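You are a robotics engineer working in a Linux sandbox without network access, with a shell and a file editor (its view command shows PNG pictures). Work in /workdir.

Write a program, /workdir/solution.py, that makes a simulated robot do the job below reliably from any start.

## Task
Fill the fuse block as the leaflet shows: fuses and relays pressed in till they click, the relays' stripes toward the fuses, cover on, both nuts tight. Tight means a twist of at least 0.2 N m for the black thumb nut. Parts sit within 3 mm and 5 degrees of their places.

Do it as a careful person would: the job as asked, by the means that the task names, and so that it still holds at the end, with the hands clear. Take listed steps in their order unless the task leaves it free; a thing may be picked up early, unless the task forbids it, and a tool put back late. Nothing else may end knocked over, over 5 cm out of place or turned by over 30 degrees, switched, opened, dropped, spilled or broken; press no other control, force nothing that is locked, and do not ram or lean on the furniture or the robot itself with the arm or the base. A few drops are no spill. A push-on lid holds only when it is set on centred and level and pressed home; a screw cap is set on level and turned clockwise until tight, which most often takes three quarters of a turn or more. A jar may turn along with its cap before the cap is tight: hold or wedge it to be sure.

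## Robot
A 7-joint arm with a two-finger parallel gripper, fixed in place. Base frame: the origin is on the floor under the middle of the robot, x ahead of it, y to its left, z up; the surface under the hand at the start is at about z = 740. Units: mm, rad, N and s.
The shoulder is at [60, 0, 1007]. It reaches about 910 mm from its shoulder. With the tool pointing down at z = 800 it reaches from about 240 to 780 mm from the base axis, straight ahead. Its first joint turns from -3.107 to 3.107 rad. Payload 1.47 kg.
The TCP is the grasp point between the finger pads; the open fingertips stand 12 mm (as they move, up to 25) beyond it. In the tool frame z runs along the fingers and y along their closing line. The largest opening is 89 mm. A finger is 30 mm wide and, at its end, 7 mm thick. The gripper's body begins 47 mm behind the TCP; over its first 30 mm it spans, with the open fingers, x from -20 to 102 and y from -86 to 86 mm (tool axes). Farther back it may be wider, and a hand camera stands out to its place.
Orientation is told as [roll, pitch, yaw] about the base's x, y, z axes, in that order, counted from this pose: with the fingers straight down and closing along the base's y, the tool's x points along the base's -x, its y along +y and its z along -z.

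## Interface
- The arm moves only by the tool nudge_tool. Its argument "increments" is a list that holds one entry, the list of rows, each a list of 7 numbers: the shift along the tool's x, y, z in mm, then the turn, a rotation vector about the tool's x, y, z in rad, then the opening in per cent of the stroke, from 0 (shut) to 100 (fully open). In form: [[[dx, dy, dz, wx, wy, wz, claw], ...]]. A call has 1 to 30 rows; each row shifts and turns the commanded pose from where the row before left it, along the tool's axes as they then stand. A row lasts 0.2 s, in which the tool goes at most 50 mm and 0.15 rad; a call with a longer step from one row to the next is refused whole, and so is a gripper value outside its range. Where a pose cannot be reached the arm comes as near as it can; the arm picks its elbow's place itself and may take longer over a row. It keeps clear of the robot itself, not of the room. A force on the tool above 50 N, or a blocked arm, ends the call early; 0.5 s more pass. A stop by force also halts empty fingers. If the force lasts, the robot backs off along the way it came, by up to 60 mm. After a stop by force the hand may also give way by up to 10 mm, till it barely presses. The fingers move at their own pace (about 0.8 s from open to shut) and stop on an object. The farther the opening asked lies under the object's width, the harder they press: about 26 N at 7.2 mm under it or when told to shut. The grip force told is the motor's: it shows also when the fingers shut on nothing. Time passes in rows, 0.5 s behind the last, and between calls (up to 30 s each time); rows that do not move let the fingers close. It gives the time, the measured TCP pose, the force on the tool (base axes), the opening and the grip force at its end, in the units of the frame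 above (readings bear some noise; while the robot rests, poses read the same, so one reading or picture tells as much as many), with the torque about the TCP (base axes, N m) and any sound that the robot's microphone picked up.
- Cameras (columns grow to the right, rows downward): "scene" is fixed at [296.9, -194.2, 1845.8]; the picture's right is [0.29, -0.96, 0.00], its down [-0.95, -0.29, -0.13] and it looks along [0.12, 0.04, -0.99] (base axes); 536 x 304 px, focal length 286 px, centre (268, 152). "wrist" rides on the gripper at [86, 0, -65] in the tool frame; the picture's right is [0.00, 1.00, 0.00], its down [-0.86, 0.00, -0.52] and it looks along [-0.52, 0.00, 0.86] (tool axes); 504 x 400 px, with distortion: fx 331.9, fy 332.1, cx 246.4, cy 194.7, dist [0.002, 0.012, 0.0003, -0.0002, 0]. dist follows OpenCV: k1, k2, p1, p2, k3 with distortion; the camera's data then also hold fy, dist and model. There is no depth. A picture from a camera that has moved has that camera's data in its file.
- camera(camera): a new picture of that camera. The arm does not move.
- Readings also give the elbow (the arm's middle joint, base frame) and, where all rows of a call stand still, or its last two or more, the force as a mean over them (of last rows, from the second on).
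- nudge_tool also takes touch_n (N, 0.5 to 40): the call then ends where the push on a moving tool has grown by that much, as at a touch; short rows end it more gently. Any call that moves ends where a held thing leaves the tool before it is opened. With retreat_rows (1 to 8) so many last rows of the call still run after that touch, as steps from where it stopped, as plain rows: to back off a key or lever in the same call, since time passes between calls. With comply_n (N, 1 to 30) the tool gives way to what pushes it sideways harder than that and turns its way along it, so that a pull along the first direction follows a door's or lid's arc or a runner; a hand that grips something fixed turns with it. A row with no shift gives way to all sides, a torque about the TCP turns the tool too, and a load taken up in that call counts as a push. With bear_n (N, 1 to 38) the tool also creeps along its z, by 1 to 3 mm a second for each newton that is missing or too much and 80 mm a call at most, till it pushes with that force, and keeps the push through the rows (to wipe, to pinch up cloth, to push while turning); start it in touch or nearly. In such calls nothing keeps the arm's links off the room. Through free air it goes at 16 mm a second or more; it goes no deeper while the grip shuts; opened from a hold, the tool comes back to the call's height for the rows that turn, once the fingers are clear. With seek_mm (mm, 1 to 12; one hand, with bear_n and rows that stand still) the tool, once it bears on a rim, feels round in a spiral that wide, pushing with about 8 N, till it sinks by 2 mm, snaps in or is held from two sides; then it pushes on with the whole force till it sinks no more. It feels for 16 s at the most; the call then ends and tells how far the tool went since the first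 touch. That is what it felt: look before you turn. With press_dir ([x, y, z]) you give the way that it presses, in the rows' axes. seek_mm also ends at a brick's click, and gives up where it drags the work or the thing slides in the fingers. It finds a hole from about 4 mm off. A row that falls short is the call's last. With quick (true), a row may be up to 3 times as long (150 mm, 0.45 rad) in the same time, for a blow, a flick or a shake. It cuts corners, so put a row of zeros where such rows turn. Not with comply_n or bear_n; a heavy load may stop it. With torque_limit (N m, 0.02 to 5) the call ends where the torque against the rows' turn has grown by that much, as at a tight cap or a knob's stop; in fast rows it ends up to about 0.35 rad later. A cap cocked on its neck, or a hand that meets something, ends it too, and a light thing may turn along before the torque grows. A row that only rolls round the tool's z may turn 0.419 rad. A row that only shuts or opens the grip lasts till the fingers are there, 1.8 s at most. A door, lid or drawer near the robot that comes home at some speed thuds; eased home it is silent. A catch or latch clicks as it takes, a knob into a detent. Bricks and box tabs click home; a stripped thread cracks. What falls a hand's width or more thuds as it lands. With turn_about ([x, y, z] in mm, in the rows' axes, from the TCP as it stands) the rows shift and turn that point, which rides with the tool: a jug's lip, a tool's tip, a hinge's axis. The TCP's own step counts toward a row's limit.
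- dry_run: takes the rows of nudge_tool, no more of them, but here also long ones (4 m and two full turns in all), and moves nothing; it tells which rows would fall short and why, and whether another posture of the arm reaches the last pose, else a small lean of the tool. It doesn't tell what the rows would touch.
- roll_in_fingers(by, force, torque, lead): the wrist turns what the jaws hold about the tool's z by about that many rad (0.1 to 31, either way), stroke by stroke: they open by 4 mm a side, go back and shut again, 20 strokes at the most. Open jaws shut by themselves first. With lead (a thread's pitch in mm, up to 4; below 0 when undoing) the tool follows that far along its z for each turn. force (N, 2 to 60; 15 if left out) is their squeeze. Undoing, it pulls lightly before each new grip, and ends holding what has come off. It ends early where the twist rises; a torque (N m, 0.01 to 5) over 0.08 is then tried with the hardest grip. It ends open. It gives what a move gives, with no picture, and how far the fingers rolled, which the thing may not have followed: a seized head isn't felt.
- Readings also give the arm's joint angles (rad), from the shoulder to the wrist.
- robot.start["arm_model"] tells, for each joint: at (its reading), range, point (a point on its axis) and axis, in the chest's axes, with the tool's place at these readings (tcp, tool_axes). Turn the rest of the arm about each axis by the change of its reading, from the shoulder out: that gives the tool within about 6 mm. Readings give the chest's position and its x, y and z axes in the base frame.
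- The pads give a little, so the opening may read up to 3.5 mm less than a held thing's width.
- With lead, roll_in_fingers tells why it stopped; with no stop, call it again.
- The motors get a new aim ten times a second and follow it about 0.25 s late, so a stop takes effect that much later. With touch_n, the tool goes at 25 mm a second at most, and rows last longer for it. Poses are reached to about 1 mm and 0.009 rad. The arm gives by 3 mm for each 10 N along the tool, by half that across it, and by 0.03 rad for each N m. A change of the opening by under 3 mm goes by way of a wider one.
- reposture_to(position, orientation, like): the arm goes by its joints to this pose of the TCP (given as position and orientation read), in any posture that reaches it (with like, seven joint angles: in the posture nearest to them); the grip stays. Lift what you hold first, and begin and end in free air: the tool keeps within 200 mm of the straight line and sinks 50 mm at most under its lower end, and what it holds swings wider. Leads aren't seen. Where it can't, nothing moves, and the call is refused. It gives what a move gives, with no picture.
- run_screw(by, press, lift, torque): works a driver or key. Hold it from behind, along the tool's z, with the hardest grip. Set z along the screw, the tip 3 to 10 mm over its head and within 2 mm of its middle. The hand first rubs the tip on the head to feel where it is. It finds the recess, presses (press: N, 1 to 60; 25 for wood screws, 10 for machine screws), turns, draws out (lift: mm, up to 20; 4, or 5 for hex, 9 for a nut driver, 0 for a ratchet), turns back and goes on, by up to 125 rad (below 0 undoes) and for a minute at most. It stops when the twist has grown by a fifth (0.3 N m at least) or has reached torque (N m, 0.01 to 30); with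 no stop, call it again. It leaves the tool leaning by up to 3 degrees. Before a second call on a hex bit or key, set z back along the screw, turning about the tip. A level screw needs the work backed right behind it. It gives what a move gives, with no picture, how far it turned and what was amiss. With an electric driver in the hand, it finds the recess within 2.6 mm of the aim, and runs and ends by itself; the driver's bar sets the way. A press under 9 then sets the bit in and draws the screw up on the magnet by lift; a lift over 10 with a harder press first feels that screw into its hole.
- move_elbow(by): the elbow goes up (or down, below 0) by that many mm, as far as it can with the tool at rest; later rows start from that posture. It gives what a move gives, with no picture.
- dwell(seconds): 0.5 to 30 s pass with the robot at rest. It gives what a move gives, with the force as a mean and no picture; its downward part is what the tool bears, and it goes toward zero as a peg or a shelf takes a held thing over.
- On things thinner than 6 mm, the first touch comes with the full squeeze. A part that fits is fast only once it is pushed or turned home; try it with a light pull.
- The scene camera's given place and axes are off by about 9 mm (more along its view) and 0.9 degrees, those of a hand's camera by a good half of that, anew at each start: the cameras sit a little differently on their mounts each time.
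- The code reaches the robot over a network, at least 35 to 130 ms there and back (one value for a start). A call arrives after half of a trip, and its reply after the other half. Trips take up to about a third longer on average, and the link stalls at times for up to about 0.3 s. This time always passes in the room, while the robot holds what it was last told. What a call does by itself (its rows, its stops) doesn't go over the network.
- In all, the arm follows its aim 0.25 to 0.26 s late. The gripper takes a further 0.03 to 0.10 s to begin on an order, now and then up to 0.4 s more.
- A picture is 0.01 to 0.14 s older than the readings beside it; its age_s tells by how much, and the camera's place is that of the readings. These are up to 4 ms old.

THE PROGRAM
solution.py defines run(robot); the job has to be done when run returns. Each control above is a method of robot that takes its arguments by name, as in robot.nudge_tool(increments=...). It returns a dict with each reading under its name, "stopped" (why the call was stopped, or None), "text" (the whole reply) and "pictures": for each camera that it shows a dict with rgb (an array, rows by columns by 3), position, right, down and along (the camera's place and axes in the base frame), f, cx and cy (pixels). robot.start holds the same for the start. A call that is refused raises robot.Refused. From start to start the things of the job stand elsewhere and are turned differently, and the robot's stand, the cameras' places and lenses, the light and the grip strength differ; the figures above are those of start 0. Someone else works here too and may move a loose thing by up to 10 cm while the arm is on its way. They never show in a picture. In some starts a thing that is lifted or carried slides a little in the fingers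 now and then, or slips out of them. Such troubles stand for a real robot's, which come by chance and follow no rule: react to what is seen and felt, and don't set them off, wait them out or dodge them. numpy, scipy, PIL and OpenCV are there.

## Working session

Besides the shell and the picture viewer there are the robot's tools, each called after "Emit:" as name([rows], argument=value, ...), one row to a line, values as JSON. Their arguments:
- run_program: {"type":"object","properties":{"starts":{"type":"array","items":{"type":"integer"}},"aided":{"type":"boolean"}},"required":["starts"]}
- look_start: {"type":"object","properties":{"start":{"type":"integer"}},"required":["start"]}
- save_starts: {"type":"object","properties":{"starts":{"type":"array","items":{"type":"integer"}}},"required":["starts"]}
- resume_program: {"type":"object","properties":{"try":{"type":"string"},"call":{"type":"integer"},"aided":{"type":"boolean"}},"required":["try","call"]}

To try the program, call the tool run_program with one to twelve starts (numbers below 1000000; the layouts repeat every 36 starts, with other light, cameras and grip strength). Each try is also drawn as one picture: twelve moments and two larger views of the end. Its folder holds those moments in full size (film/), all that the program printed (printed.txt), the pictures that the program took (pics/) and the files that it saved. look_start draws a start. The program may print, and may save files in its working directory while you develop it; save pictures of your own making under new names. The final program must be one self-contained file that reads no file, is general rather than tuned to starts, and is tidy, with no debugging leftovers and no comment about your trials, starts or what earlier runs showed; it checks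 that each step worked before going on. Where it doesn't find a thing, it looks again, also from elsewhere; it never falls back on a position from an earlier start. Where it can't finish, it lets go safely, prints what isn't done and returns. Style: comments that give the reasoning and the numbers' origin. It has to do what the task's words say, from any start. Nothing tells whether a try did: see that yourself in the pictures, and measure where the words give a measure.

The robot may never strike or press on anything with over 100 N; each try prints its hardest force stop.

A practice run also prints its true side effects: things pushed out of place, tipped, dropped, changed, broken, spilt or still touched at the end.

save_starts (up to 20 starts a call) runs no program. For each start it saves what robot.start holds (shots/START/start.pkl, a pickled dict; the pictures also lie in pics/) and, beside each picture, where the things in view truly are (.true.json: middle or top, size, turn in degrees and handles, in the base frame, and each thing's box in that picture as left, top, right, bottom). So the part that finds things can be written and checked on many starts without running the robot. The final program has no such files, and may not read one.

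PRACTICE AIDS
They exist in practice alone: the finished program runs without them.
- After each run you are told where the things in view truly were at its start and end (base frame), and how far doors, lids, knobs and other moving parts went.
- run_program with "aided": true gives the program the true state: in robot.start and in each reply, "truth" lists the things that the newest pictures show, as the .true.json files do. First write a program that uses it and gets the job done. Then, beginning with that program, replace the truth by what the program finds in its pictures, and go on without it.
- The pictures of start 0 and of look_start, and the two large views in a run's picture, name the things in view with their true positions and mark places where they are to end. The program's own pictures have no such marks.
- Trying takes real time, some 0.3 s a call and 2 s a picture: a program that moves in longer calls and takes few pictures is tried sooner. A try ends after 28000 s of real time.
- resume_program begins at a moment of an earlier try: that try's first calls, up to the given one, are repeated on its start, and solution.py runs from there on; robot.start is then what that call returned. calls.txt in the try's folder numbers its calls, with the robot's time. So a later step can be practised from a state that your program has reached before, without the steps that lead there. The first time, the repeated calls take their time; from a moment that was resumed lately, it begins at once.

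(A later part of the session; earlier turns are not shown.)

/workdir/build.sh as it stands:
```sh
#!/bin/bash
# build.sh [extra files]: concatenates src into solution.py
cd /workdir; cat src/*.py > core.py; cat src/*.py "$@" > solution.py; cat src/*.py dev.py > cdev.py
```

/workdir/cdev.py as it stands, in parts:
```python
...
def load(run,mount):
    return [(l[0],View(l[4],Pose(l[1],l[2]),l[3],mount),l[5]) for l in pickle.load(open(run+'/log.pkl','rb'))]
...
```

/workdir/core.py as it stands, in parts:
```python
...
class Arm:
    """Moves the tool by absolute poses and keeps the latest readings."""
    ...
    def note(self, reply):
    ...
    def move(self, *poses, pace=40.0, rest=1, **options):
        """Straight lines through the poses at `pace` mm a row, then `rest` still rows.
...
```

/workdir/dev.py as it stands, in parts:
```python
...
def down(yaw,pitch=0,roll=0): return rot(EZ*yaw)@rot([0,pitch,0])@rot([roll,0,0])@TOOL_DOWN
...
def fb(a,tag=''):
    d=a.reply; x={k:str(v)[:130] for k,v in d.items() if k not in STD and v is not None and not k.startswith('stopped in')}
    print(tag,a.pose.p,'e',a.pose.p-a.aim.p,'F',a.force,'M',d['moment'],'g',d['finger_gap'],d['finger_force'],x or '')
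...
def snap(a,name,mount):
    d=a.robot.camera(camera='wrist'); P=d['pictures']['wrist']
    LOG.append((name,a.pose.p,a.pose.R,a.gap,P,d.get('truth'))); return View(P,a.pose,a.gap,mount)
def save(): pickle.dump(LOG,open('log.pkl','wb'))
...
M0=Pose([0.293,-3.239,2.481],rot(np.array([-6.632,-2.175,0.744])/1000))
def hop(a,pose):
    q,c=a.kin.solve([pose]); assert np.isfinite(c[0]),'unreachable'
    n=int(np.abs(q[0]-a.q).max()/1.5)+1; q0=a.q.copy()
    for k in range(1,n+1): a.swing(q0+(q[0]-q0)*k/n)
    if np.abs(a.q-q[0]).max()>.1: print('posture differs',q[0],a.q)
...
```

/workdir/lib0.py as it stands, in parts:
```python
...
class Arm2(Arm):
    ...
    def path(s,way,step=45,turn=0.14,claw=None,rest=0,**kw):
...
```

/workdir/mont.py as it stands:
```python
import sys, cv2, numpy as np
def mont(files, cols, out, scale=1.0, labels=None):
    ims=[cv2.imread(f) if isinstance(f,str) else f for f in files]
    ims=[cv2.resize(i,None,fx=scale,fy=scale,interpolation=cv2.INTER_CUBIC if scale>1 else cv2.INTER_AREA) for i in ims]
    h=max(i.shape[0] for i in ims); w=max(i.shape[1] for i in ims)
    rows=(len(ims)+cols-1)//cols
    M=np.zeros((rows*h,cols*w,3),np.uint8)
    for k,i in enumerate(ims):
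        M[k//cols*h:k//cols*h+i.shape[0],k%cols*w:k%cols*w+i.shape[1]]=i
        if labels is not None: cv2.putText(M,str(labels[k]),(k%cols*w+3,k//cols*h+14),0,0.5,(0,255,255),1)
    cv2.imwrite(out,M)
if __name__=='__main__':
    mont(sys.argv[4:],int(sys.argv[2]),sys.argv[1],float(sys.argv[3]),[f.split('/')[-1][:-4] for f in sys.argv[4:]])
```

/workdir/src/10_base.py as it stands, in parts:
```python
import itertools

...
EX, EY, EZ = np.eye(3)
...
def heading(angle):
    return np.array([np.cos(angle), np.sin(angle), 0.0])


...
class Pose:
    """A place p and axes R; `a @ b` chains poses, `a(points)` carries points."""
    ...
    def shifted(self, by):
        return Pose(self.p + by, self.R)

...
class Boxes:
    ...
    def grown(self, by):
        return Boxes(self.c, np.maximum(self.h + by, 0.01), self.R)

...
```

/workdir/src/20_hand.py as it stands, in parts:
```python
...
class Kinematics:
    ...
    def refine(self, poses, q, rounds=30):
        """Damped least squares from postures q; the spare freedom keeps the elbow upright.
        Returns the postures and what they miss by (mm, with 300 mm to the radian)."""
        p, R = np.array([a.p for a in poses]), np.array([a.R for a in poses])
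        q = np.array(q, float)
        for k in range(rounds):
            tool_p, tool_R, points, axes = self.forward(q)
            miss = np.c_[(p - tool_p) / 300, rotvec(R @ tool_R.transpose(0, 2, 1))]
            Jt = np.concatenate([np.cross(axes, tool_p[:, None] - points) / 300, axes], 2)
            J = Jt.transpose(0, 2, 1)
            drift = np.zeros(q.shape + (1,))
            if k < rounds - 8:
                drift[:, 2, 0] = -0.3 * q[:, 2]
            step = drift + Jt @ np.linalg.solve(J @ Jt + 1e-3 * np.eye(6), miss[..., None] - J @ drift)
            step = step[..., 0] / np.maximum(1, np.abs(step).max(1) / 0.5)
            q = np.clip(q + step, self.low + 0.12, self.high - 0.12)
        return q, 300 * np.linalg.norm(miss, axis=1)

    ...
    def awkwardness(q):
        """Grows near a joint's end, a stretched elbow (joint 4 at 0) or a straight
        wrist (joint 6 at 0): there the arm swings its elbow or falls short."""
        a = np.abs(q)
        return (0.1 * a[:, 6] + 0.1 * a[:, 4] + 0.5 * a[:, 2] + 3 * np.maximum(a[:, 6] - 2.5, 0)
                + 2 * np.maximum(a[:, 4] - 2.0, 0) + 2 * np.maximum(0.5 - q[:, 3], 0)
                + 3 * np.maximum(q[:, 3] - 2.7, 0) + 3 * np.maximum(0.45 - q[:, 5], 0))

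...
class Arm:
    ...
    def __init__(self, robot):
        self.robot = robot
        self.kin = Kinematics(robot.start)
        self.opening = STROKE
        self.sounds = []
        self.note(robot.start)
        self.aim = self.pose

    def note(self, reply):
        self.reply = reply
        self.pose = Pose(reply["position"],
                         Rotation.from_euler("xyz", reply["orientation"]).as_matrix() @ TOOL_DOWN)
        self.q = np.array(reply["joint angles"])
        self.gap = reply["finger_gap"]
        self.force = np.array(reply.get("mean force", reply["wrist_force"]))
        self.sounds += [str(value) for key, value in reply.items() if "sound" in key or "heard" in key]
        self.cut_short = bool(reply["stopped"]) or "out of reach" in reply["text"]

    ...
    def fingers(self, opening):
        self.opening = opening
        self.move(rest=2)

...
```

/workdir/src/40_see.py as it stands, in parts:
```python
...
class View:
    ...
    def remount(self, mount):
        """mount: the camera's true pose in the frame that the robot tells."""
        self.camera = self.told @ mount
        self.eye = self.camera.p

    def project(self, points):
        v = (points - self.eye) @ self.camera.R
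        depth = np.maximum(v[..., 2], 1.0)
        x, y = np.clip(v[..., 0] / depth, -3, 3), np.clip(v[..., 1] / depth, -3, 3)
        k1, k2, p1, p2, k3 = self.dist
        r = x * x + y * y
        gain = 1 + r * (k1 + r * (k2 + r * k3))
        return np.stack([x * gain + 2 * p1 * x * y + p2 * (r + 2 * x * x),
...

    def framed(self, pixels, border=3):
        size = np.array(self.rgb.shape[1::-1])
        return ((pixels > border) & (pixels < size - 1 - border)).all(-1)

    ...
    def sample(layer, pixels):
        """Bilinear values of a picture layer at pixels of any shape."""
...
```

```bash
cd /workdir && cut -c1-140 runs/013_start0/printed.txt | head -8; python3 mont.py tmp/a.png 4 0.8 runs/013_start0/im*.png; tail -1 runs/013_start0/calls.txt
```

```text
posture differs [ 0.22 -0.08 -0.    2.04  0.    1.19  0.22] [ 0.05 -0.09  0.16  2.04  0.01  1.19  0.21]
fit [622.29 191.84 774.16] [-0.18 -0.01 -3.74  0.    0.   -0.08] 0.4685927096102213
grip [622.5 191.6 793.4] e [ 0.21 -0.24 -0.14] F [-0.38  0.04  0.25] M [-0.11, -0.07, 0.01] g 14.0 25.6 
lift [622.3 191.5 910.4] e [ 0.01 -0.34 -3.14] F [-0.16 -0.09 -1.  ] M [-0.03, 0.03, 0.0] g 14.0 25.8 
near [ 570.6 -119.5  852.6] e [-0.1  -0.1  -0.54] F [-0.8  0.8 -0.8] M [0.0, 0.01, 0.02] g 14.0 26.1 
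[ 0.  -2.   0.2]
in [ 570.3 -120.   835.6] e [0. 0. 0.] F [-0.1  1.4  0.2] M [0.21, -0.23, -0.03] g 14.0 25.9 {'stopped': "stopped in row 20: the force on th
above home -3.541447893190707
235 294.1 s camera
```

View /workdir/tmp/a.png

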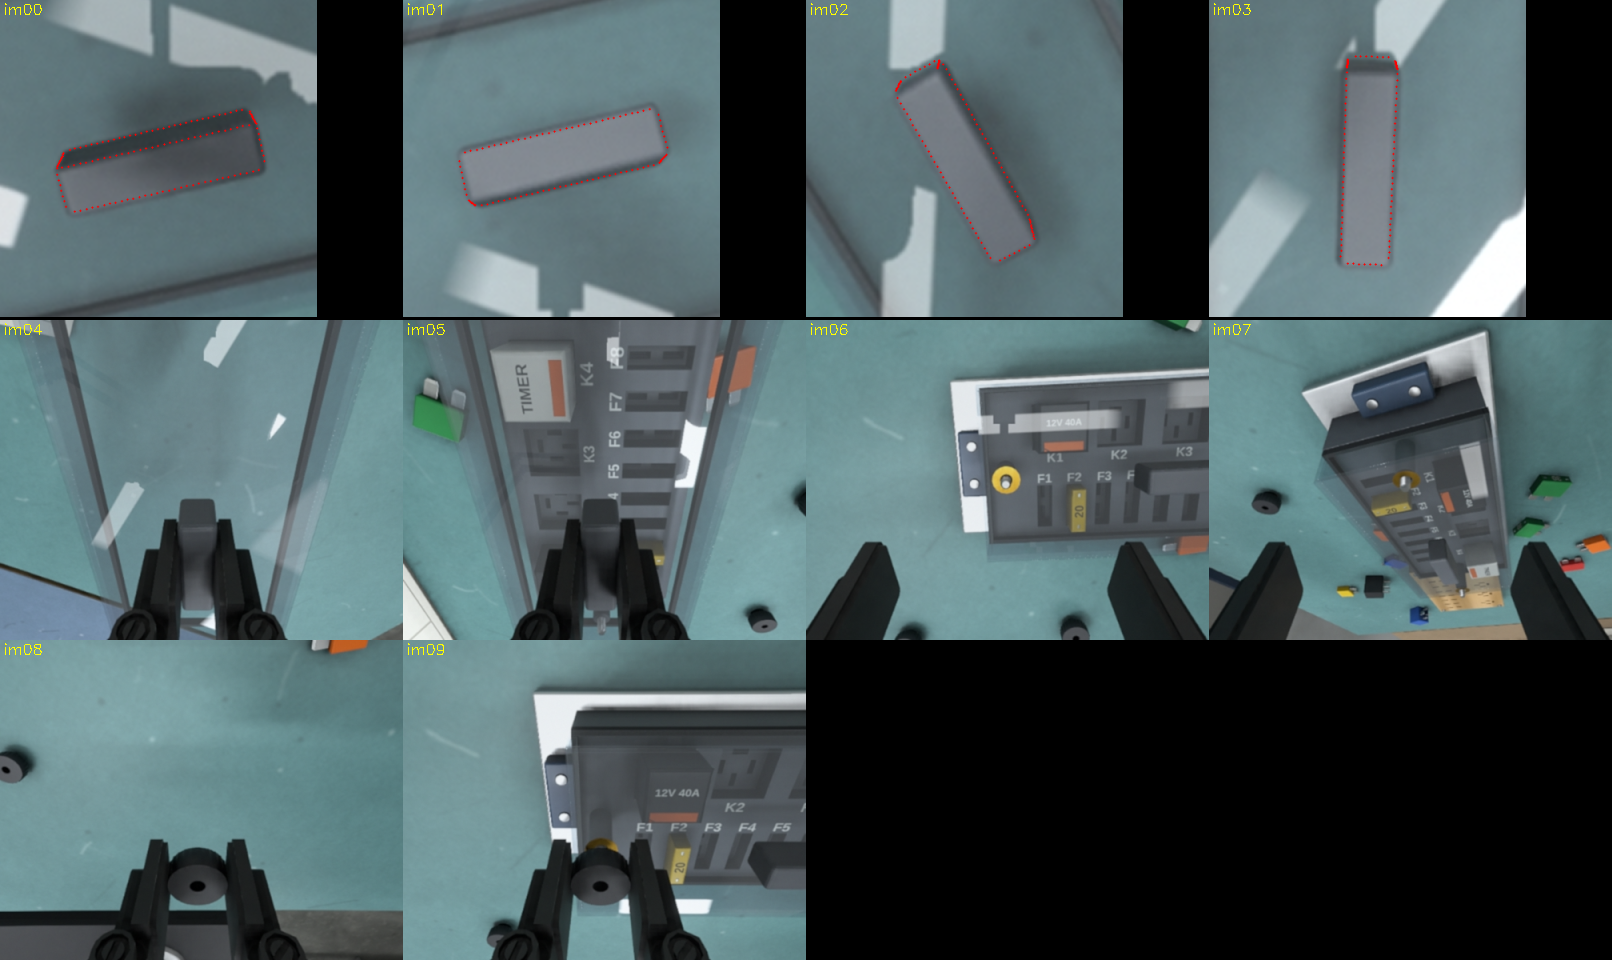

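```bash
cd /workdir && cat > exp.py <<'E'
def run(robot):
    a=Arm(robot); a.opening=0
    a.move(rest=3,bear_n=6,seek_mm=2); fb(a,'seek')
    for k in range(4):
        r=robot.roll_in_fingers(by=12,lead=1.0,torque=0.35,force=20); a.note(r); a.aim=a.pose
        print(r['text'].split('chest axes')[1][60:]); fb(a,'roll'); print(a.q,r['t'])
        v=snap(a,'nut',M0); cv2.imwrite(f'im{k}.png',v.rgb[...,::-1])
        print([t for t in robot.camera(camera='wrist')['truth'] if 'nut' in t['name']])
        if r['stopped']: break
E
./build.sh dev.py exp.py
```

```text
(no output)
```

Emit:
resume_program(try="013_start0", call=235, aided=true)

```text
start 0: the program ran to its end; ended at 463 s after 13 calls; force stops 0; side effects: none; picture: runs/014_start0/film.png
truly, at the start (base frame, mm): clear cover middle [622.0, 191.0, 763.0], turned -58.0 degrees; black relay middle [367.0, -161.0, 760.0], turned -112.0 degrees; blue relay middle [440.0, -515.0, 754.0], turned -49.0 degrees; black relay middle [421.0, -327.0, 754.0], turned -92.0 degrees; white relay middle [374.0, -296.0, 760.0], turned 109.0 degrees; green blade fuse middle [673.0, -154.0, 744.0], turned 65.0 degrees; yellow blade fuse middle [350.0, -357.0, 744.0], turned 171.0 degrees; red blade fuse middle [717.0, -352.0, 744.0], turned -82.0 degrees; orange blade fuse middle [735.0, -297.0, 744.0], turned 24.0 degrees; blue blade fuse middle [471.0, -268.0, 744.0], turned 32.0 degrees; yellow blade fuse middle [673.0, -454.0, 744.0], turned 86.0 degrees; orange blade fuse middle [496.0, -172.0, 749.0], turned 0.0 degrees; green blade fuse middle [661.0, -228.0, 744.0], turned 147.0 degrees; black thumb nut middle [402.0, -81.0, 747.0], turned -126.0 degrees; black thumb nut middle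 [397.0, 77.0, 747.0], turned -104.0 degrees; leaflet middle [851.0, -21.0, 873.0], turned -87.0 degrees
truly, at the end (base frame, mm): clear cover middle [571.0, -120.0, 805.0], turned -90.0 degrees; black relay middle [597.0, -57.0, 786.0], turned -90.0 degrees; blue relay middle [440.0, -515.0, 754.0], turned -49.0 degrees; black relay middle [421.0, -327.0, 754.0], turned -92.0 degrees; white relay middle [597.0, -183.0, 786.0], turned -90.0 degrees; green blade fuse middle [673.0, -154.0, 744.0], turned 65.0 degrees; yellow blade fuse middle [350.0, -357.0, 744.0], turned 171.0 degrees; red blade fuse middle [717.0, -352.0, 744.0], turned -82.0 degrees; orange blade fuse middle [735.0, -297.0, 744.0], turned 24.0 degrees; blue blade fuse middle [471.0, -268.0, 744.0], turned 32.0 degrees; yellow blade fuse middle [543.0, -70.0, 778.0], turned -90.0 degrees; orange blade fuse middle [496.0, -172.0, 749.0], turned 0.0 degrees; green blade fuse middle [661.0, -228.0, 744.0], turned 147.0 degrees; black thumb nut middle [570.0, -24.0, 817.0], turned -167.0 degrees; black thumb nut middle [397.0, 77.0, 747.0], turned -104.0 degrees; leaflet middle [851.0, -21.0, 873.0], turned -87.0 degrees
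seek [571.4 -24.2 844.3] e [0. 0. 0.] F [-1.41 -0.92  5.46] M [-0.03, -0.06, 0.07] g 26.0 25.8 {'stopped': 'stopped in row 3: it sank and bears again, or is held from two sides; the commanded pose is now the measured one', 'the tool went since the first touch': '[-0.4, 0.0, 0.0]'}
s rolled: 12.008
strokes: 5
roll [569.5 -24.2 841.3] e [0. 0. 0.] F [ 0.1  -0.13 -0.16] M [0.02, 0.01, 0.0] g 39.8 0.0 {'fingers rolled': '12.008', 'strokes': '5'}
[ 0.59  0.36 -0.67  2.06  0.3   0.8   2.31] 339.7
[{'name': 'black thumb nut', 'centre': [570.0, -24.0, 822.0], 'size': [26.0, 26.0, 15.0], 'yaw': -95.0, 'tilt': 0, 'foot_top_z': [814.0, 829.0]}]
s rolled: 12.008
strokes: 5
roll [569.6 -24.  838.3] e [0. 0. 0.] F [-0.29  0.07  0.22] M [0.01, -0.01, 0.04] g 39.4 0.0 {'fingers rolled': '12.008', 'strokes': '5'}
[ 0.52  0.35 -0.59  2.07  0.26  0.78  1.79] 387.9
[{'name': 'black thumb nut', 'centre': [570.0, -24.0, 820.0], 'size': [26.0, 26.0, 15.0], 'yaw': -68.0, 'tilt': 0, 'foot_top_z': [812.0, 827.0]}]
s rolled: 12.008
strokes: 5
roll [569.8 -24.2 836.1] e [0. 0. 0.] F [ 0.16 -0.29  0.19] M [-0.02, 0.02, -0.01] g 38.1 0.1 {'fingers rolled': '12.008', 'strokes': '5'}
[ 0.41  0.32 -0.47  2.08  0.19  0.75  1.29] 436.5
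[{'name': 'black thumb nut', 'centre': [570.0, -24.0, 818.0], 'size': [26.0, 26.0, 15.0], 'yaw': -39.0, 'tilt': 0, 'foot_top_z': [810.0, 825.0]}, {'name': 'black thumb nut', 'centre': [397.0, 77.0, 747.0], 'size': [26.0, 26.0, 15.0], 'yaw': -104.0, 'tilt': 0, 'foot_top_z': [740.0, 755.0]}]
s rolled: 2.182
strokes: 4
stopped: the twist at the wrist rose to the torque asked for
roll [570.  -24.1 835.8] e [0. 0. 0.] F [-0.03  0.18 -0.04] M [0.01, 0.0, 0.01] g 37.5 0.1 {'stopped': 'the twist at the wrist rose to the torque asked for', 'fingers rolled': '2.182', 'strokes': '4'}
[ 0.27  0.3  -0.32  2.08  0.1   0.74  0.7 ] 462.5
[{'name': 'black thumb nut', 'centre': [570.0, -24.0, 817.0], 'size': [26.0, 26.0, 15.0], 'yaw': -167.0, 'tilt': 0, 'foot_top_z': [810.0, 825.0]}, {'name': 'black thumb nut', 'centre': [397.0, 77.0, 747.0], 'size': [26.0, 26.0, 15.0], 'yaw': -104.0, 'tilt': 0, 'foot_top_z': [740.0, 755.0]}]
```

```bash
cd /workdir && cut -c1-330 runs/014_start0/printed.txt | head -12
```

```text
seek [571.4 -24.2 844.3] e [0. 0. 0.] F [-1.41 -0.92  5.46] M [-0.03, -0.06, 0.07] g 26.0 25.8 {'stopped': 'stopped in row 3: it sank and bears again, or is held from two sides; the commanded pose is now the measured one', 'the tool went since the first touch': '[-0.4, 0.0, 0.0]'}
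s rolled: 12.008
strokes: 5
roll [569.5 -24.2 841.3] e [0. 0. 0.] F [ 0.1  -0.13 -0.16] M [0.02, 0.01, 0.0] g 39.8 0.0 {'fingers rolled': '12.008', 'strokes': '5'}
[ 0.59  0.36 -0.67  2.06  0.3   0.8   2.31] 339.7
[{'name': 'black thumb nut', 'centre': [570.0, -24.0, 822.0], 'size': [26.0, 26.0, 15.0], 'yaw': -95.0, 'tilt': 0, 'foot_top_z': [814.0, 829.0]}]
s rolled: 12.008
strokes: 5
roll [569.6 -24.  838.3] e [0. 0. 0.] F [-0.29  0.07  0.22] M [0.01, -0.01, 0.04] g 39.4 0.0 {'fingers rolled': '12.008', 'strokes': '5'}
[ 0.52  0.35 -0.59  2.07  0.26  0.78  1.79] 387.9
[{'name': 'black thumb nut', 'centre': [570.0, -24.0, 820.0], 'size': [26.0, 26.0, 15.0], 'yaw': -68.0, 'tilt': 0, 'foot_top_z': [812.0, 827.0]}]
s rolled: 12.008
```

```bash
cd /workdir
python3 mont.py tmp/a.png 3 1.2 shots/{0,2,4,7,14,16,26,30,35}/pics/000_scene.png; python3 - <<'E'
import pickle
s=pickle.load(open('/workdir/shots/2/start.pkl','rb'))
print(s.keys()); print({k:v for k,v in s['pictures']['scene'].items() if k!='rgb'})
E
```

```text
dict_keys(['stopped', 'text', 't', 'position', 'orientation', 'wrist_force', 'moment', 'finger_gap', 'finger_force', 'joint angles', 'elbow', 'chest position', 'chest axes', 'pictures', 'arm_model'])
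{'position': array([ 366.1,  183.3, 1882.7]), 'right': array([ 0.8389, -0.5443,  0.    ]), 'down': array([-0.5393, -0.8311, -0.1359]), 'along': array([ 0.074 ,  0.114 , -0.9907]), 'f': 294.0, 'cx': 268.0, 'cy': 152.0, 'age_s': 0.051}
```

View /workdir/tmp/a.png

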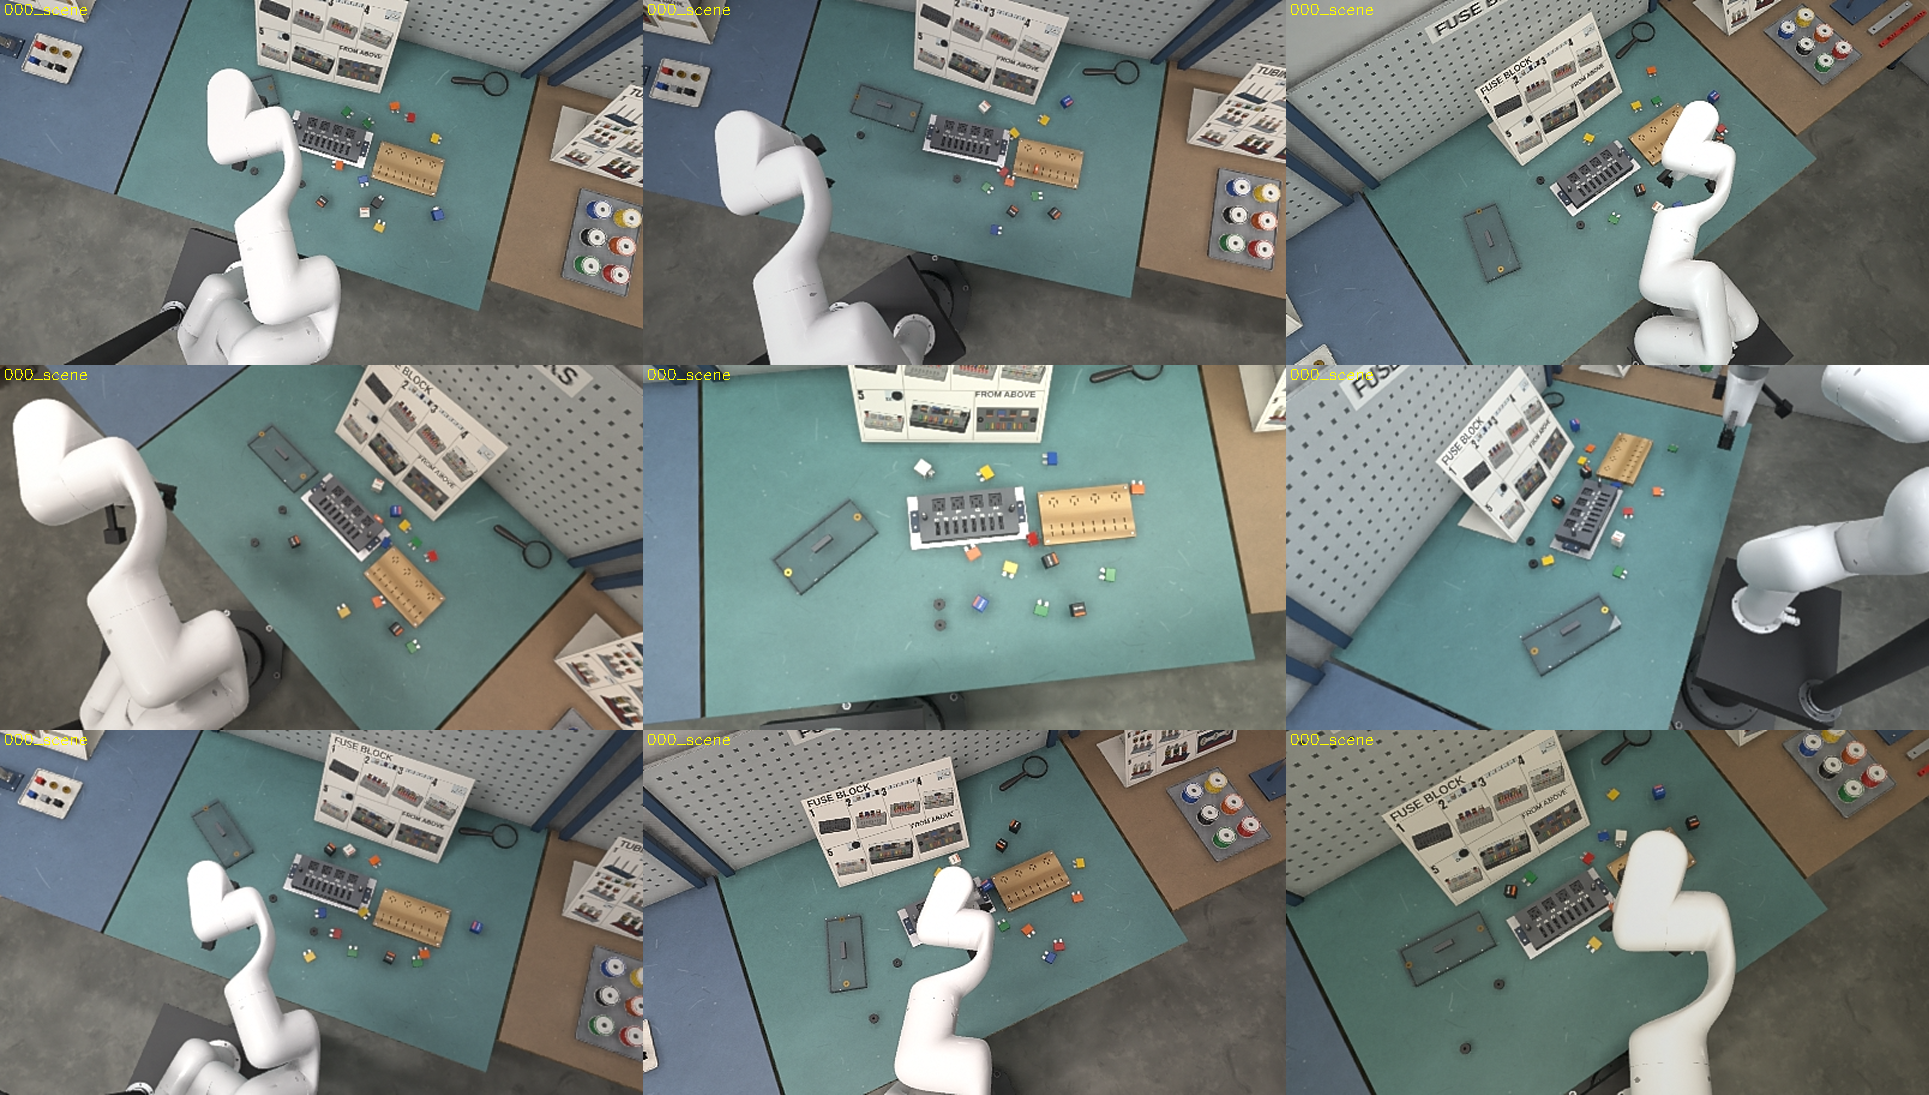

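```bash
cd /workdir && python3 - <<'E'
import pickle,numpy as np
np.set_printoptions(suppress=True,precision=2,linewidth=200)
s=pickle.load(open('shots/0/start.pkl','rb')); print(s['arm_model']['range']); print(np.array(s['arm_model']['point']))
for k in range(36):
    s=pickle.load(open(f'shots/{k}/start.pkl','rb')); print(k,np.array(s['position']).round(),np.array(s['orientation']),np.array(s['joint angles']),s['finger_gap'])
E
grep -h -o "out of reach.\{0,200\}" runs/*/printed.txt | head -3
```

```text
[[-3.05433, 3.05433], [-2.02458, 2.05949], [-3.05433, 3.05433], [-0.05236, 3.15905], [-3.05433, 3.05433], [-1.65806, 3.10669], [-3.05433, 3.05433]]
[[  60.     0.     0. ]
 [  60.     0.     0. ]
 [  32.8 -181.1  228.8]
 [  80.9 -167.6  245.1]
 [ 397.7  -18.3  269.8]
 [ 397.7  -18.3  269.8]
 [ 462.1   22.2  172.8]]
0 [ 462.   22. 1030.] [ 0.  0. -0.] [ 1.42 -0.68 -1.05  2.09 -0.58  1.45 -2.58] 88.9
1 [ 376. -301. 1114.] [0. 0. 0.] [-0.46 -0.14 -0.27  1.76 -0.04  1.51  2.41] 88.7
2 [ 158.  485. 1087.] [0. 0. 0.] [ 1.36  0.06  0.01  1.63  0.    1.45 -1.77] 89.3
3 [ 436.  308. 1048.] [0. 0. 0.] [ 0.66  0.02  0.03  1.78  0.    1.34 -2.45] 88.5
4 [ 396. -129. 1049.] [ 0. -0.  0.] [-1.61 -0.77  0.88  2.16  0.57  1.54  2.23] 89.0
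5 [ 485. -122. 1076.] [0. 0. 0.] [-1.09 -0.17  0.74  1.86  0.12  1.41  2.77] 88.8
6 [ 278. -239. 1069.] [ 0. -0.  0.] [-0.84 -0.53  0.01  2.24  0.01  1.43  2.3 ] 88.8
7 [ 390.  -37. 1119.] [0. 0. 0.] [ 1.18 -0.83 -0.76  2.01 -0.54  1.77 -2.65] 88.7
8 [ 413. -339. 1054.] [0. 0. 0.] [-0.91  0.03  0.15  1.76 -0.01  1.35  2.38] 88.9
9 [ 243. -272. 1066.] [0. 0. 0.] [-0.95 -0.52 -0.02  2.24 -0.01  1.42  2.17] 88.8
10 [ 256.  260. 1059.] [0. 0. 0.] [ 0.88 -0.52  0.03  2.26  0.02  1.4  -2.23] 88.8
11 [ 326.  152. 1122.] [0. 0. 0.] [ 0.95 -0.59 -0.29  2.1  -0.16  1.61 -2.44] 88.7
12 [ 165. -349. 1116.] [0. 0. 0.] [-1.28 -0.37  0.    1.98  0.    1.53  1.86] 88.8
13 [ 385.  257. 1055.] [0. 0. 0.] [ 0.7  -0.22 -0.03  2.02 -0.01  1.34 -2.47] 89.0
14 [ 110. -408. 1104.] [0. 0. 0.] [-1.44 -0.22 -0.01  1.88 -0.    1.48  1.7 ] 88.9
15 [ 287.  307. 1016.] [0. 0. 0.] [ 0.93 -0.33  0.    2.23  0.    1.24 -2.21] 88.7
16 [ 256. -248. 1052.] [0. 0. 0.] [-0.88 -0.56 -0.02  2.31 -0.01  1.4   2.25] 88.8
17 [ 410.  342. 1044.] [0. 0. 0.] [ 0.76  0.03  0.02  1.78  0.    1.33 -2.37] 88.9
18 [ 376.  280. 1065.] [0. 0. 0.] [ 0.75 -0.19 -0.03  1.97 -0.01  1.37 -2.41] 88.9
19 [ 448. -113. 1037.] [0. 0. 0.] [-0.75 -0.28  0.41  2.1   0.12  1.3   2.76] 88.7
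20 [ 473.  -16. 1104.] [0. 0. 0.] [ 1.38 -0.58 -1.03  1.85 -0.49  1.62 -2.74] 88.8
21 [ 411. -260. 1066.] [0. 0. 0.] [-0.64 -0.14  0.    1.92  0.    1.37  2.5 ] 89.0
22 [ 354.  200. 1106.] [0. 0. 0.] [ 0.97 -0.42 -0.29  2.03 -0.12  1.52 -2.42] 88.5
23 [ 401. -231. 1083.] [0. 0. 0.] [-0.72 -0.23  0.1   1.95  0.02  1.42  2.52] 88.8
24 [ 376.  380. 1083.] [0. 0. 0.] [ 0.87  0.05  0.01  1.65  0.    1.44 -2.26] 88.7
25 [ 380.   35. 1087.] [0. 0. 0.] [ 1.27 -0.83 -0.72  2.15 -0.52  1.67 -2.46] 88.9
26 [ 412.   49. 1038.] [0. 0. 0.] [ 1.41 -0.83 -0.89  2.2  -0.61  1.55 -2.41] 88.9
27 [ 407.   23. 1064.] [0. 0. 0.] [ 1.27 -0.79 -0.82  2.15 -0.54  1.58 -2.52] 88.9
28 [ 348.  405. 1116.] [0. 0. 0.] [ 0.95  0.08  0.    1.51  0.    1.54 -2.19] 88.9
29 [ 394.  358. 1044.] [0. 0. 0.] [ 0.81  0.04  0.01  1.78  0.    1.33 -2.32] 89.2
30 [ 416. -202. 1020.] [0. 0. 0.] [-0.73 -0.23  0.19  2.13  0.05  1.24  2.59] 89.0
31 [ 390.   41. 1082.] [0. 0. 0.] [ 1.05 -0.67 -0.64  2.15 -0.38  1.55 -2.62] 88.8
32 [ 344.  118. 1122.] [0. 0. 0.] [ 1.22 -0.69 -0.52  2.09 -0.32  1.67 -2.37] 88.8
33 [ 415.  298. 1104.] [0. 0. 0.] [ 0.69 -0.04  0.    1.7   0.    1.49 -2.44] 88.6
34 [ 266.  255. 1021.] [0. 0. 0.] [ 0.88 -0.52  0.01  2.37  0.    1.29 -2.25] 88.8
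35 [ 410. -215. 1065.] [0. 0. 0.] [-0.68 -0.23  0.12  2.    0.03  1.37  2.57] 88.7
out of reach, approached as far as the arm can: row 1 (row 1: joint 7 at its end (1 is at the shoulder); short by 6.0 mm and 0.0 rad)
out of reach, approached as far as the arm can', "joints allow a turn about the tool's z of", 'chest position', 'chest axes', 'truth', 'pictures']) dict_keys([])
out of reach, approached as far as the arm can: row 4 (row 4: joint 7 at its end (1 is at the shoulder); short by 11.0 mm and 0.035 rad)
```

```bash
cd /workdir && python3 - <<'E'
s=open('src/10_base.py').read()
s=s.rstrip('\n')+'''


class Relief:
    """The height of the topmost box over each cell of a patch. What stays above
    it can also be lifted straight up, so one test covers a pose and the way to it."""

    def __init__(self, boxes, floor, middle, reach, cell):
        self.low, self.cell = np.array(middle[:2]) - reach, cell
        size = int(2 * reach / cell) + 1
        self.z = np.full((size, size), floor, np.float32)
        spans = (boxes.corners()[..., :2] - self.low) / cell
        for c, h, R, span in zip(boxes.c, boxes.h, boxes.R, spans):
            i0, j0 = np.clip(np.floor(span.min(0)), 0, size).astype(int)
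            i1, j1 = np.clip(np.ceil(span.max(0)) + 1, 0, size).astype(int)
            x, y = np.ogrid[i0:i1, j0:j1]
            x, y = x * cell + self.low[0] - c[0], y * cell + self.low[1] - c[1]
            enter, leave = -np.inf, np.inf
            for k in range(3):  # where the plumb line through a cell enters and leaves each slab
                offset, rise = x * R[0, k] + y * R[1, k], R[2, k] + 1e-9
                enter = np.maximum(enter, -offset / rise - h[k] / abs(rise))
                leave = np.minimum(leave, -offset / rise + h[k] / abs(rise))
            patch = self.z[i0:i1, j0:j1]
            patch[:] = np.maximum(patch, np.where(enter <= leave, leave + c[2], floor))

    def under(self, points):
        cells = np.clip(np.rint((points[..., :2] - self.low) / self.cell), 0, len(self.z) - 1).astype(int)
        return self.z[cells[..., 0], cells[..., 1]]

    def clears(self, points, p, R):
        """For each of many poses (p, R), whether all the points that it carries stay above."""
        carried = points @ R.transpose(0, 2, 1) + p[:, None]
        return (carried[..., 2] > self.under(carried)).all(1)


def stacked(poses):
    return np.array([a.p for a in poses]).reshape(-1, 3), np.array([a.R for a in poses]).reshape(-1, 3, 3)


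'''
open('src/10_base.py','w').write(s)
s=open('src/20_hand.py').read()
s=s.replace("p, R = np.array([a.p for a in poses]), np.array([a.R for a in poses])","p, R = stacked(poses)")
s=s.replace("self.low + 0.12, self.high - 0.12","self.low + 0.1, self.high - 0.1")
s=s.replace("3 * np.maximum(q[:, 3] - 2.7, 0) + 3 * np.maximum(0.45 - q[:, 5], 0))","2 * np.maximum(q[:, 3] - 2.7, 0) + 3 * np.maximum(0.45 - a[:, 5], 0) + 0.3 * (q[:, 5] < 0))")
s=s.replace('''self.sounds += [str(value) for key, value in reply.items() if "sound" in key or "heard" in key]''','''self.sounds += str(reply.get("heard") or "")''').replace("self.sounds = []",'self.sounds = ""')
open('src/20_hand.py','w').write(s)
s=open('src/40_see.py').read()
s=s.replace('''    def framed(self''','''    def from_above(self, layer, frame, half, cell=1.0):
        """The layer as laid on the plane of `frame`, rows along its x and columns along
        its y, and which of those cells the picture shows."""
        x, y = np.meshgrid(*[np.arange(-(h // cell), h // cell + 1) * cell for h in half], indexing="ij")
        pixels = self.project(frame(np.stack([x, y, 0 * x], -1)))
        return self.sample(layer, pixels), self.sample(self.clear, pixels) > 0.99

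    def cover(self, boxes):
        """A layer that is 1 where the boxes appear."""
        layer = np.zeros(self.rgb.shape[:2], np.float32)
        for corners in boxes.corners():
            if ((corners - self.eye) @ self.camera.R[:, 2]).min() > 20:
                hull = cv2.convexHull(np.rint(8 * self.project(corners)).astype(np.int32))
                cv2.fillConvexPoly(layer, hull, 1.0, cv2.LINE_8, 3)
        return layer

    def framed(self''')
s=s.replace('''        self.eye = self.camera.p
''','''        self.eye = self.camera.p

    @functools.cached_property
    def clear(self):
        """1 where neither the picture's border nor a finger is in the way."""
        layer = 1 - self.cover(self.fingers.grown(4))
        layer[[0, 1, -2, -1]] = layer[:, [0, 1, -2, -1]] = 0
        return layer
''')
open('src/40_see.py','w').write(s)
s=open('src/10_base.py').read().replace("import itertools","import functools\nimport itertools")
open('src/10_base.py','w').write(s)
E
cat > exp.py <<'E'
def run(robot):
    a=Arm(robot); t0=time.time()
    a.move(a.aim.shifted(EZ*max(0,1130-a.pose.p[2])))
    for b in (0,-.7,.7):
        hop(a,Pose(a.kin.shoulder+400*heading(b)+[0,0,130],down(np.pi+b,.7))); a.move(rest=2); snap(a,'high',Pose())
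    save(); print(time.time()-t0)
E
./build.sh dev.py exp.py
```

```text
(no output)
```

Emit:
run_program(starts=[2,7,14,35], aided=true)

```text
start 2: the program ran to its end; ended at 12 s after 11 calls; force stops 0; side effects: none; picture: runs/015_start2/film.png
truly, at the start (base frame, mm): clear cover middle [359.0, 661.0, 763.0], turned -50.0 degrees; black relay middle [516.0, 153.0, 760.0], turned 110.0 degrees; blue relay middle [861.0, 353.0, 760.0], turned -1.0 degrees; black relay middle [622.0, 78.0, 760.0], turned 11.0 degrees; white relay middle [627.0, 481.0, 760.0], turned 101.0 degrees; green blade fuse middle [494.0, 258.0, 744.0], turned 109.0 degrees; yellow blade fuse middle [660.0, 360.0, 751.0], turned 135.0 degrees; red blade fuse middle [565.0, 278.0, 749.0], turned -158.0 degrees; orange blade fuse middle [653.0, 223.0, 762.0], turned 134.0 degrees; blue blade fuse middle [445.0, 131.0, 744.0], turned 139.0 degrees; yellow blade fuse middle [771.0, 349.0, 744.0], turned -67.0 degrees; orange blade fuse middle [567.0, 239.0, 744.0], turned -146.0 degrees; green blade fuse middle [613.0, 152.0, 744.0], turned 152.0 degrees; black thumb nut middle [428.0, 335.0, 747.0], turned -17.0 degrees; black thumb nut middle [241.0, 626.0, 747.0], turned -122.0 degrees
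truly, at the end (base frame, mm): clear cover middle [359.0, 661.0, 763.0], turned -50.0 degrees; black relay middle [516.0, 153.0, 760.0], turned 110.0 degrees; blue relay middle [861.0, 353.0, 760.0], turned -1.0 degrees; black relay middle [622.0, 78.0, 760.0], turned 11.0 degrees; white relay middle [627.0, 481.0, 760.0], turned 101.0 degrees; green blade fuse middle [494.0, 258.0, 744.0], turned 109.0 degrees; yellow blade fuse middle [660.0, 360.0, 751.0], turned 135.0 degrees; red blade fuse middle [565.0, 278.0, 749.0], turned -158.0 degrees; orange blade fuse middle [653.0, 223.0, 762.0], turned 134.0 degrees; blue blade fuse middle [445.0, 131.0, 744.0], turned 139.0 degrees; yellow blade fuse middle [771.0, 349.0, 744.0], turned -67.0 degrees; orange blade fuse middle [567.0, 239.0, 744.0], turned -146.0 degrees; green blade fuse middle [613.0, 152.0, 744.0], turned 152.0 degrees; black thumb nut middle [428.0, 335.0, 747.0], turned -17.0 degrees; black thumb nut middle [241.0, 626.0, 747.0], turned -122.0 degrees
6.394092798233032

start 7: the program ran to its end; ended at 13 s after 11 calls; force stops 0; side effects: none; picture: runs/015_start7/film.png
truly, at the start (base frame, mm): clear cover middle [676.0, -251.0, 763.0], turned 45.0 degrees; black relay middle [167.0, -602.0, 760.0], turned -48.0 degrees; blue relay middle [510.0, -601.0, 760.0], turned 2.0 degrees; black relay middle [403.0, -305.0, 760.0], turned 27.0 degrees; white relay middle [589.0, -546.0, 760.0], turned 68.0 degrees; green blade fuse middle [420.0, -664.0, 744.0], turned -44.0 degrees; yellow blade fuse middle [213.0, -456.0, 744.0], turned -147.0 degrees; red blade fuse middle [382.0, -710.0, 744.0], turned -71.0 degrees; blue blade fuse middle [415.0, -580.0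, 748.0], turned 45.0 degrees; yellow blade fuse middle [470.0, -636.0, 744.0], turned 47.0 degrees; orange blade fuse middle [243.0, -558.0, 744.0], turned 108.0 degrees; green blade fuse middle [123.0, -655.0, 744.0], turned 121.0 degrees; black thumb nut middle [399.0, -187.0, 747.0], turned 108.0 degrees; black thumb nut middle [504.0, -262.0, 747.0], turned -50.0 degrees
truly, at the end (base frame, mm): clear cover middle [676.0, -251.0, 763.0], turned 45.0 degrees; black relay middle [167.0, -602.0, 760.0], turned -48.0 degrees; blue relay middle [510.0, -601.0, 760.0], turned 2.0 degrees; black relay middle [403.0, -305.0, 760.0], turned 27.0 degrees; white relay middle [589.0, -546.0, 760.0], turned 68.0 degrees; green blade fuse middle [420.0, -664.0, 744.0], turned -44.0 degrees; yellow blade fuse middle [213.0, -456.0, 744.0], turned -147.0 degrees; red blade fuse middle [382.0, -710.0, 744.0], turned -71.0 degrees; blue blade fuse middle [415.0, -580.0, 748.0], turned 45.0 degrees; yellow blade fuse middle [470.0, -636.0, 744.0], turned 47.0 degrees; orange blade fuse middle [243.0, -558.0, 744.0], turned 108.0 degrees; green blade fuse middle [123.0, -655.0, 744.0], turned 121.0 degrees; black thumb nut middle [399.0, -187.0, 747.0], turned 108.0 degrees; black thumb nut middle [504.0, -262.0, 747.0], turned -50.0 degrees
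6.538246154785156

start 14: the program ran to its end; ended at 12 s after 11 calls; force stops 0; side effects: none; picture: runs/015_start14/film.png
truly, at the start (base frame, mm): clear cover middle [535.0, 55.0, 763.0], turned 125.0 degrees; black relay middle [450.0, -440.0, 760.0], turned 15.0 degrees; blue relay middle [371.0, -276.0, 760.0], turned 143.0 degrees; black relay middle [337.0, -486.0, 760.0], turned -86.0 degrees; white relay middle [689.0, -183.0, 754.0], turned 167.0 degrees; green blade fuse middle [409.0, -570.0, 744.0], turned -104.0 degrees; yellow blade fuse middle [441.0, -351.0, 744.0], turned -23.0 degrees; red blade fuse middle [506.0, -415.0, 749.0], turned 80.0 degrees; orange blade fuse middle [605.0, -670.0, 744.0], turned 173.0 degrees; blue blade fuse middle [693.0, -476.0, 744.0], turned -95.0 degrees; yellow blade fuse middle [670.0, -320.0, 744.0], turned -65.0 degrees; orange blade fuse middle [491.0, -271.0, 747.0], turned 25.0 degrees; green blade fuse middle [349.0, -413.0, 744.0], turned 157.0 degrees; black thumb nut middle [335.0, -185.0, 747.0], turned 6.0 degrees; black thumb nut middle [380.0, -187.0, 747.0], turned -88.0 degrees
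truly, at the end (base frame, mm): clear cover middle [535.0, 55.0, 763.0], turned 125.0 degrees; black relay middle [450.0, -440.0, 760.0], turned 15.0 degrees; blue relay middle [371.0, -276.0, 760.0], turned 143.0 degrees; black relay middle [337.0, -486.0, 760.0], turned -86.0 degrees; white relay middle [689.0, -183.0, 754.0], turned 167.0 degrees; green blade fuse middle [409.0, -570.0, 744.0], turned -104.0 degrees; yellow blade fuse middle [441.0, -351.0, 744.0], turned -23.0 degrees; red blade fuse middle [506.0, -415.0, 749.0], turned 80.0 degrees; orange blade fuse middle [605.0, -670.0, 744.0], turned 173.0 degrees; blue blade fuse middle [693.0, -476.0, 744.0], turned -95.0 degrees; yellow blade fuse middle [670.0, -320.0, 744.0], turned -65.0 degrees; orange blade fuse middle [491.0, -271.0, 747.0], turned 25.0 degrees; green blade fuse middle [349.0, -413.0, 744.0], turned 157.0 degrees; black thumb nut middle [335.0, -185.0, 747.0], turned 6.0 degrees; black thumb nut middle [380.0, -187.0, 747.0], turned -88.0 degrees
5.902661561965942

start 35: the program ran to its end; ended at 13 s after 11 calls; force stops 0; side effects: none; picture: runs/015_start35/film.png
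truly, at the start (base frame, mm): clear cover middle [648.0, 174.0, 763.0], turned -95.0 degrees; black relay middle [684.0, -35.0, 760.0], turned -41.0 degrees; blue relay middle [710.0, -524.0, 760.0], turned 75.0 degrees; black relay middle [585.0, -548.0, 760.0], turned -104.0 degrees; white relay middle [656.0, -360.0, 754.0], turned -138.0 degrees; green blade fuse middle [697.0, -94.0, 744.0], turned -75.0 degrees; yellow blade fuse middle [453.0, -141.0, 744.0], turned -75.0 degrees; red blade fuse middle [665.0, -256.0, 744.0], turned -159.0 degrees; orange blade fuse middle [512.0, -242.0, 753.0], turned 1.0 degrees; blue blade fuse middle [696.0, -329.0, 744.0], turned 160.0 degrees; yellow blade fuse middle [788.0, -419.0, 744.0], turned -164.0 degrees; orange blade fuse middle [394.0, -316.0, 744.0], turned 15.0 degrees; green blade fuse middle [309.0, -352.0, 744.0], turned -70.0 degrees; black thumb nut middle [409.0, 254.0, 747.0], turned -95.0 degrees; black thumb nut middle [497.0, 111.0, 747.0], turned 39.0 degrees
truly, at the end (base frame, mm): clear cover middle [648.0, 174.0, 763.0], turned -95.0 degrees; black relay middle [684.0, -35.0, 760.0], turned -41.0 degrees; blue relay middle [710.0, -524.0, 760.0], turned 75.0 degrees; black relay middle [585.0, -548.0, 760.0], turned -104.0 degrees; white relay middle [656.0, -360.0, 754.0], turned -138.0 degrees; green blade fuse middle [697.0, -94.0, 744.0], turned -75.0 degrees; yellow blade fuse middle [453.0, -141.0, 744.0], turned -75.0 degrees; red blade fuse middle [665.0, -256.0, 744.0], turned -159.0 degrees; orange blade fuse middle [512.0, -242.0, 753.0], turned 1.0 degrees; blue blade fuse middle [696.0, -329.0, 744.0], turned 160.0 degrees; yellow blade fuse middle [788.0, -419.0,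 744.0], turned -164.0 degrees; orange blade fuse middle [394.0, -316.0, 744.0], turned 15.0 degrees; green blade fuse middle [309.0, -352.0, 744.0], turned -70.0 degrees; black thumb nut middle [409.0, 254.0, 747.0], turned -95.0 degrees; black thumb nut middle [497.0, 111.0, 747.0], turned 39.0 degrees
5.846874237060547
```

```bash
cd /workdir; ls runs | tail -4; cat > tmp/v.py <<'E'
import sys,glob; sys.path.insert(0,'/workdir')
from cdev import *
from mont import mont
ims=[]
for r in sorted(glob.glob('runs/*'))[-4:]:
    ims+=[v.rgb[...,::-1]*(.6+.4*v.clear[...,None]) for n,v,_ in load(r,Pose())]
mont([i.astype(np.uint8) for i in ims],3,'tmp/a.png',.9)
E
python3 tmp/v.py
```

```text
015_start14
015_start2
015_start35
015_start7
```

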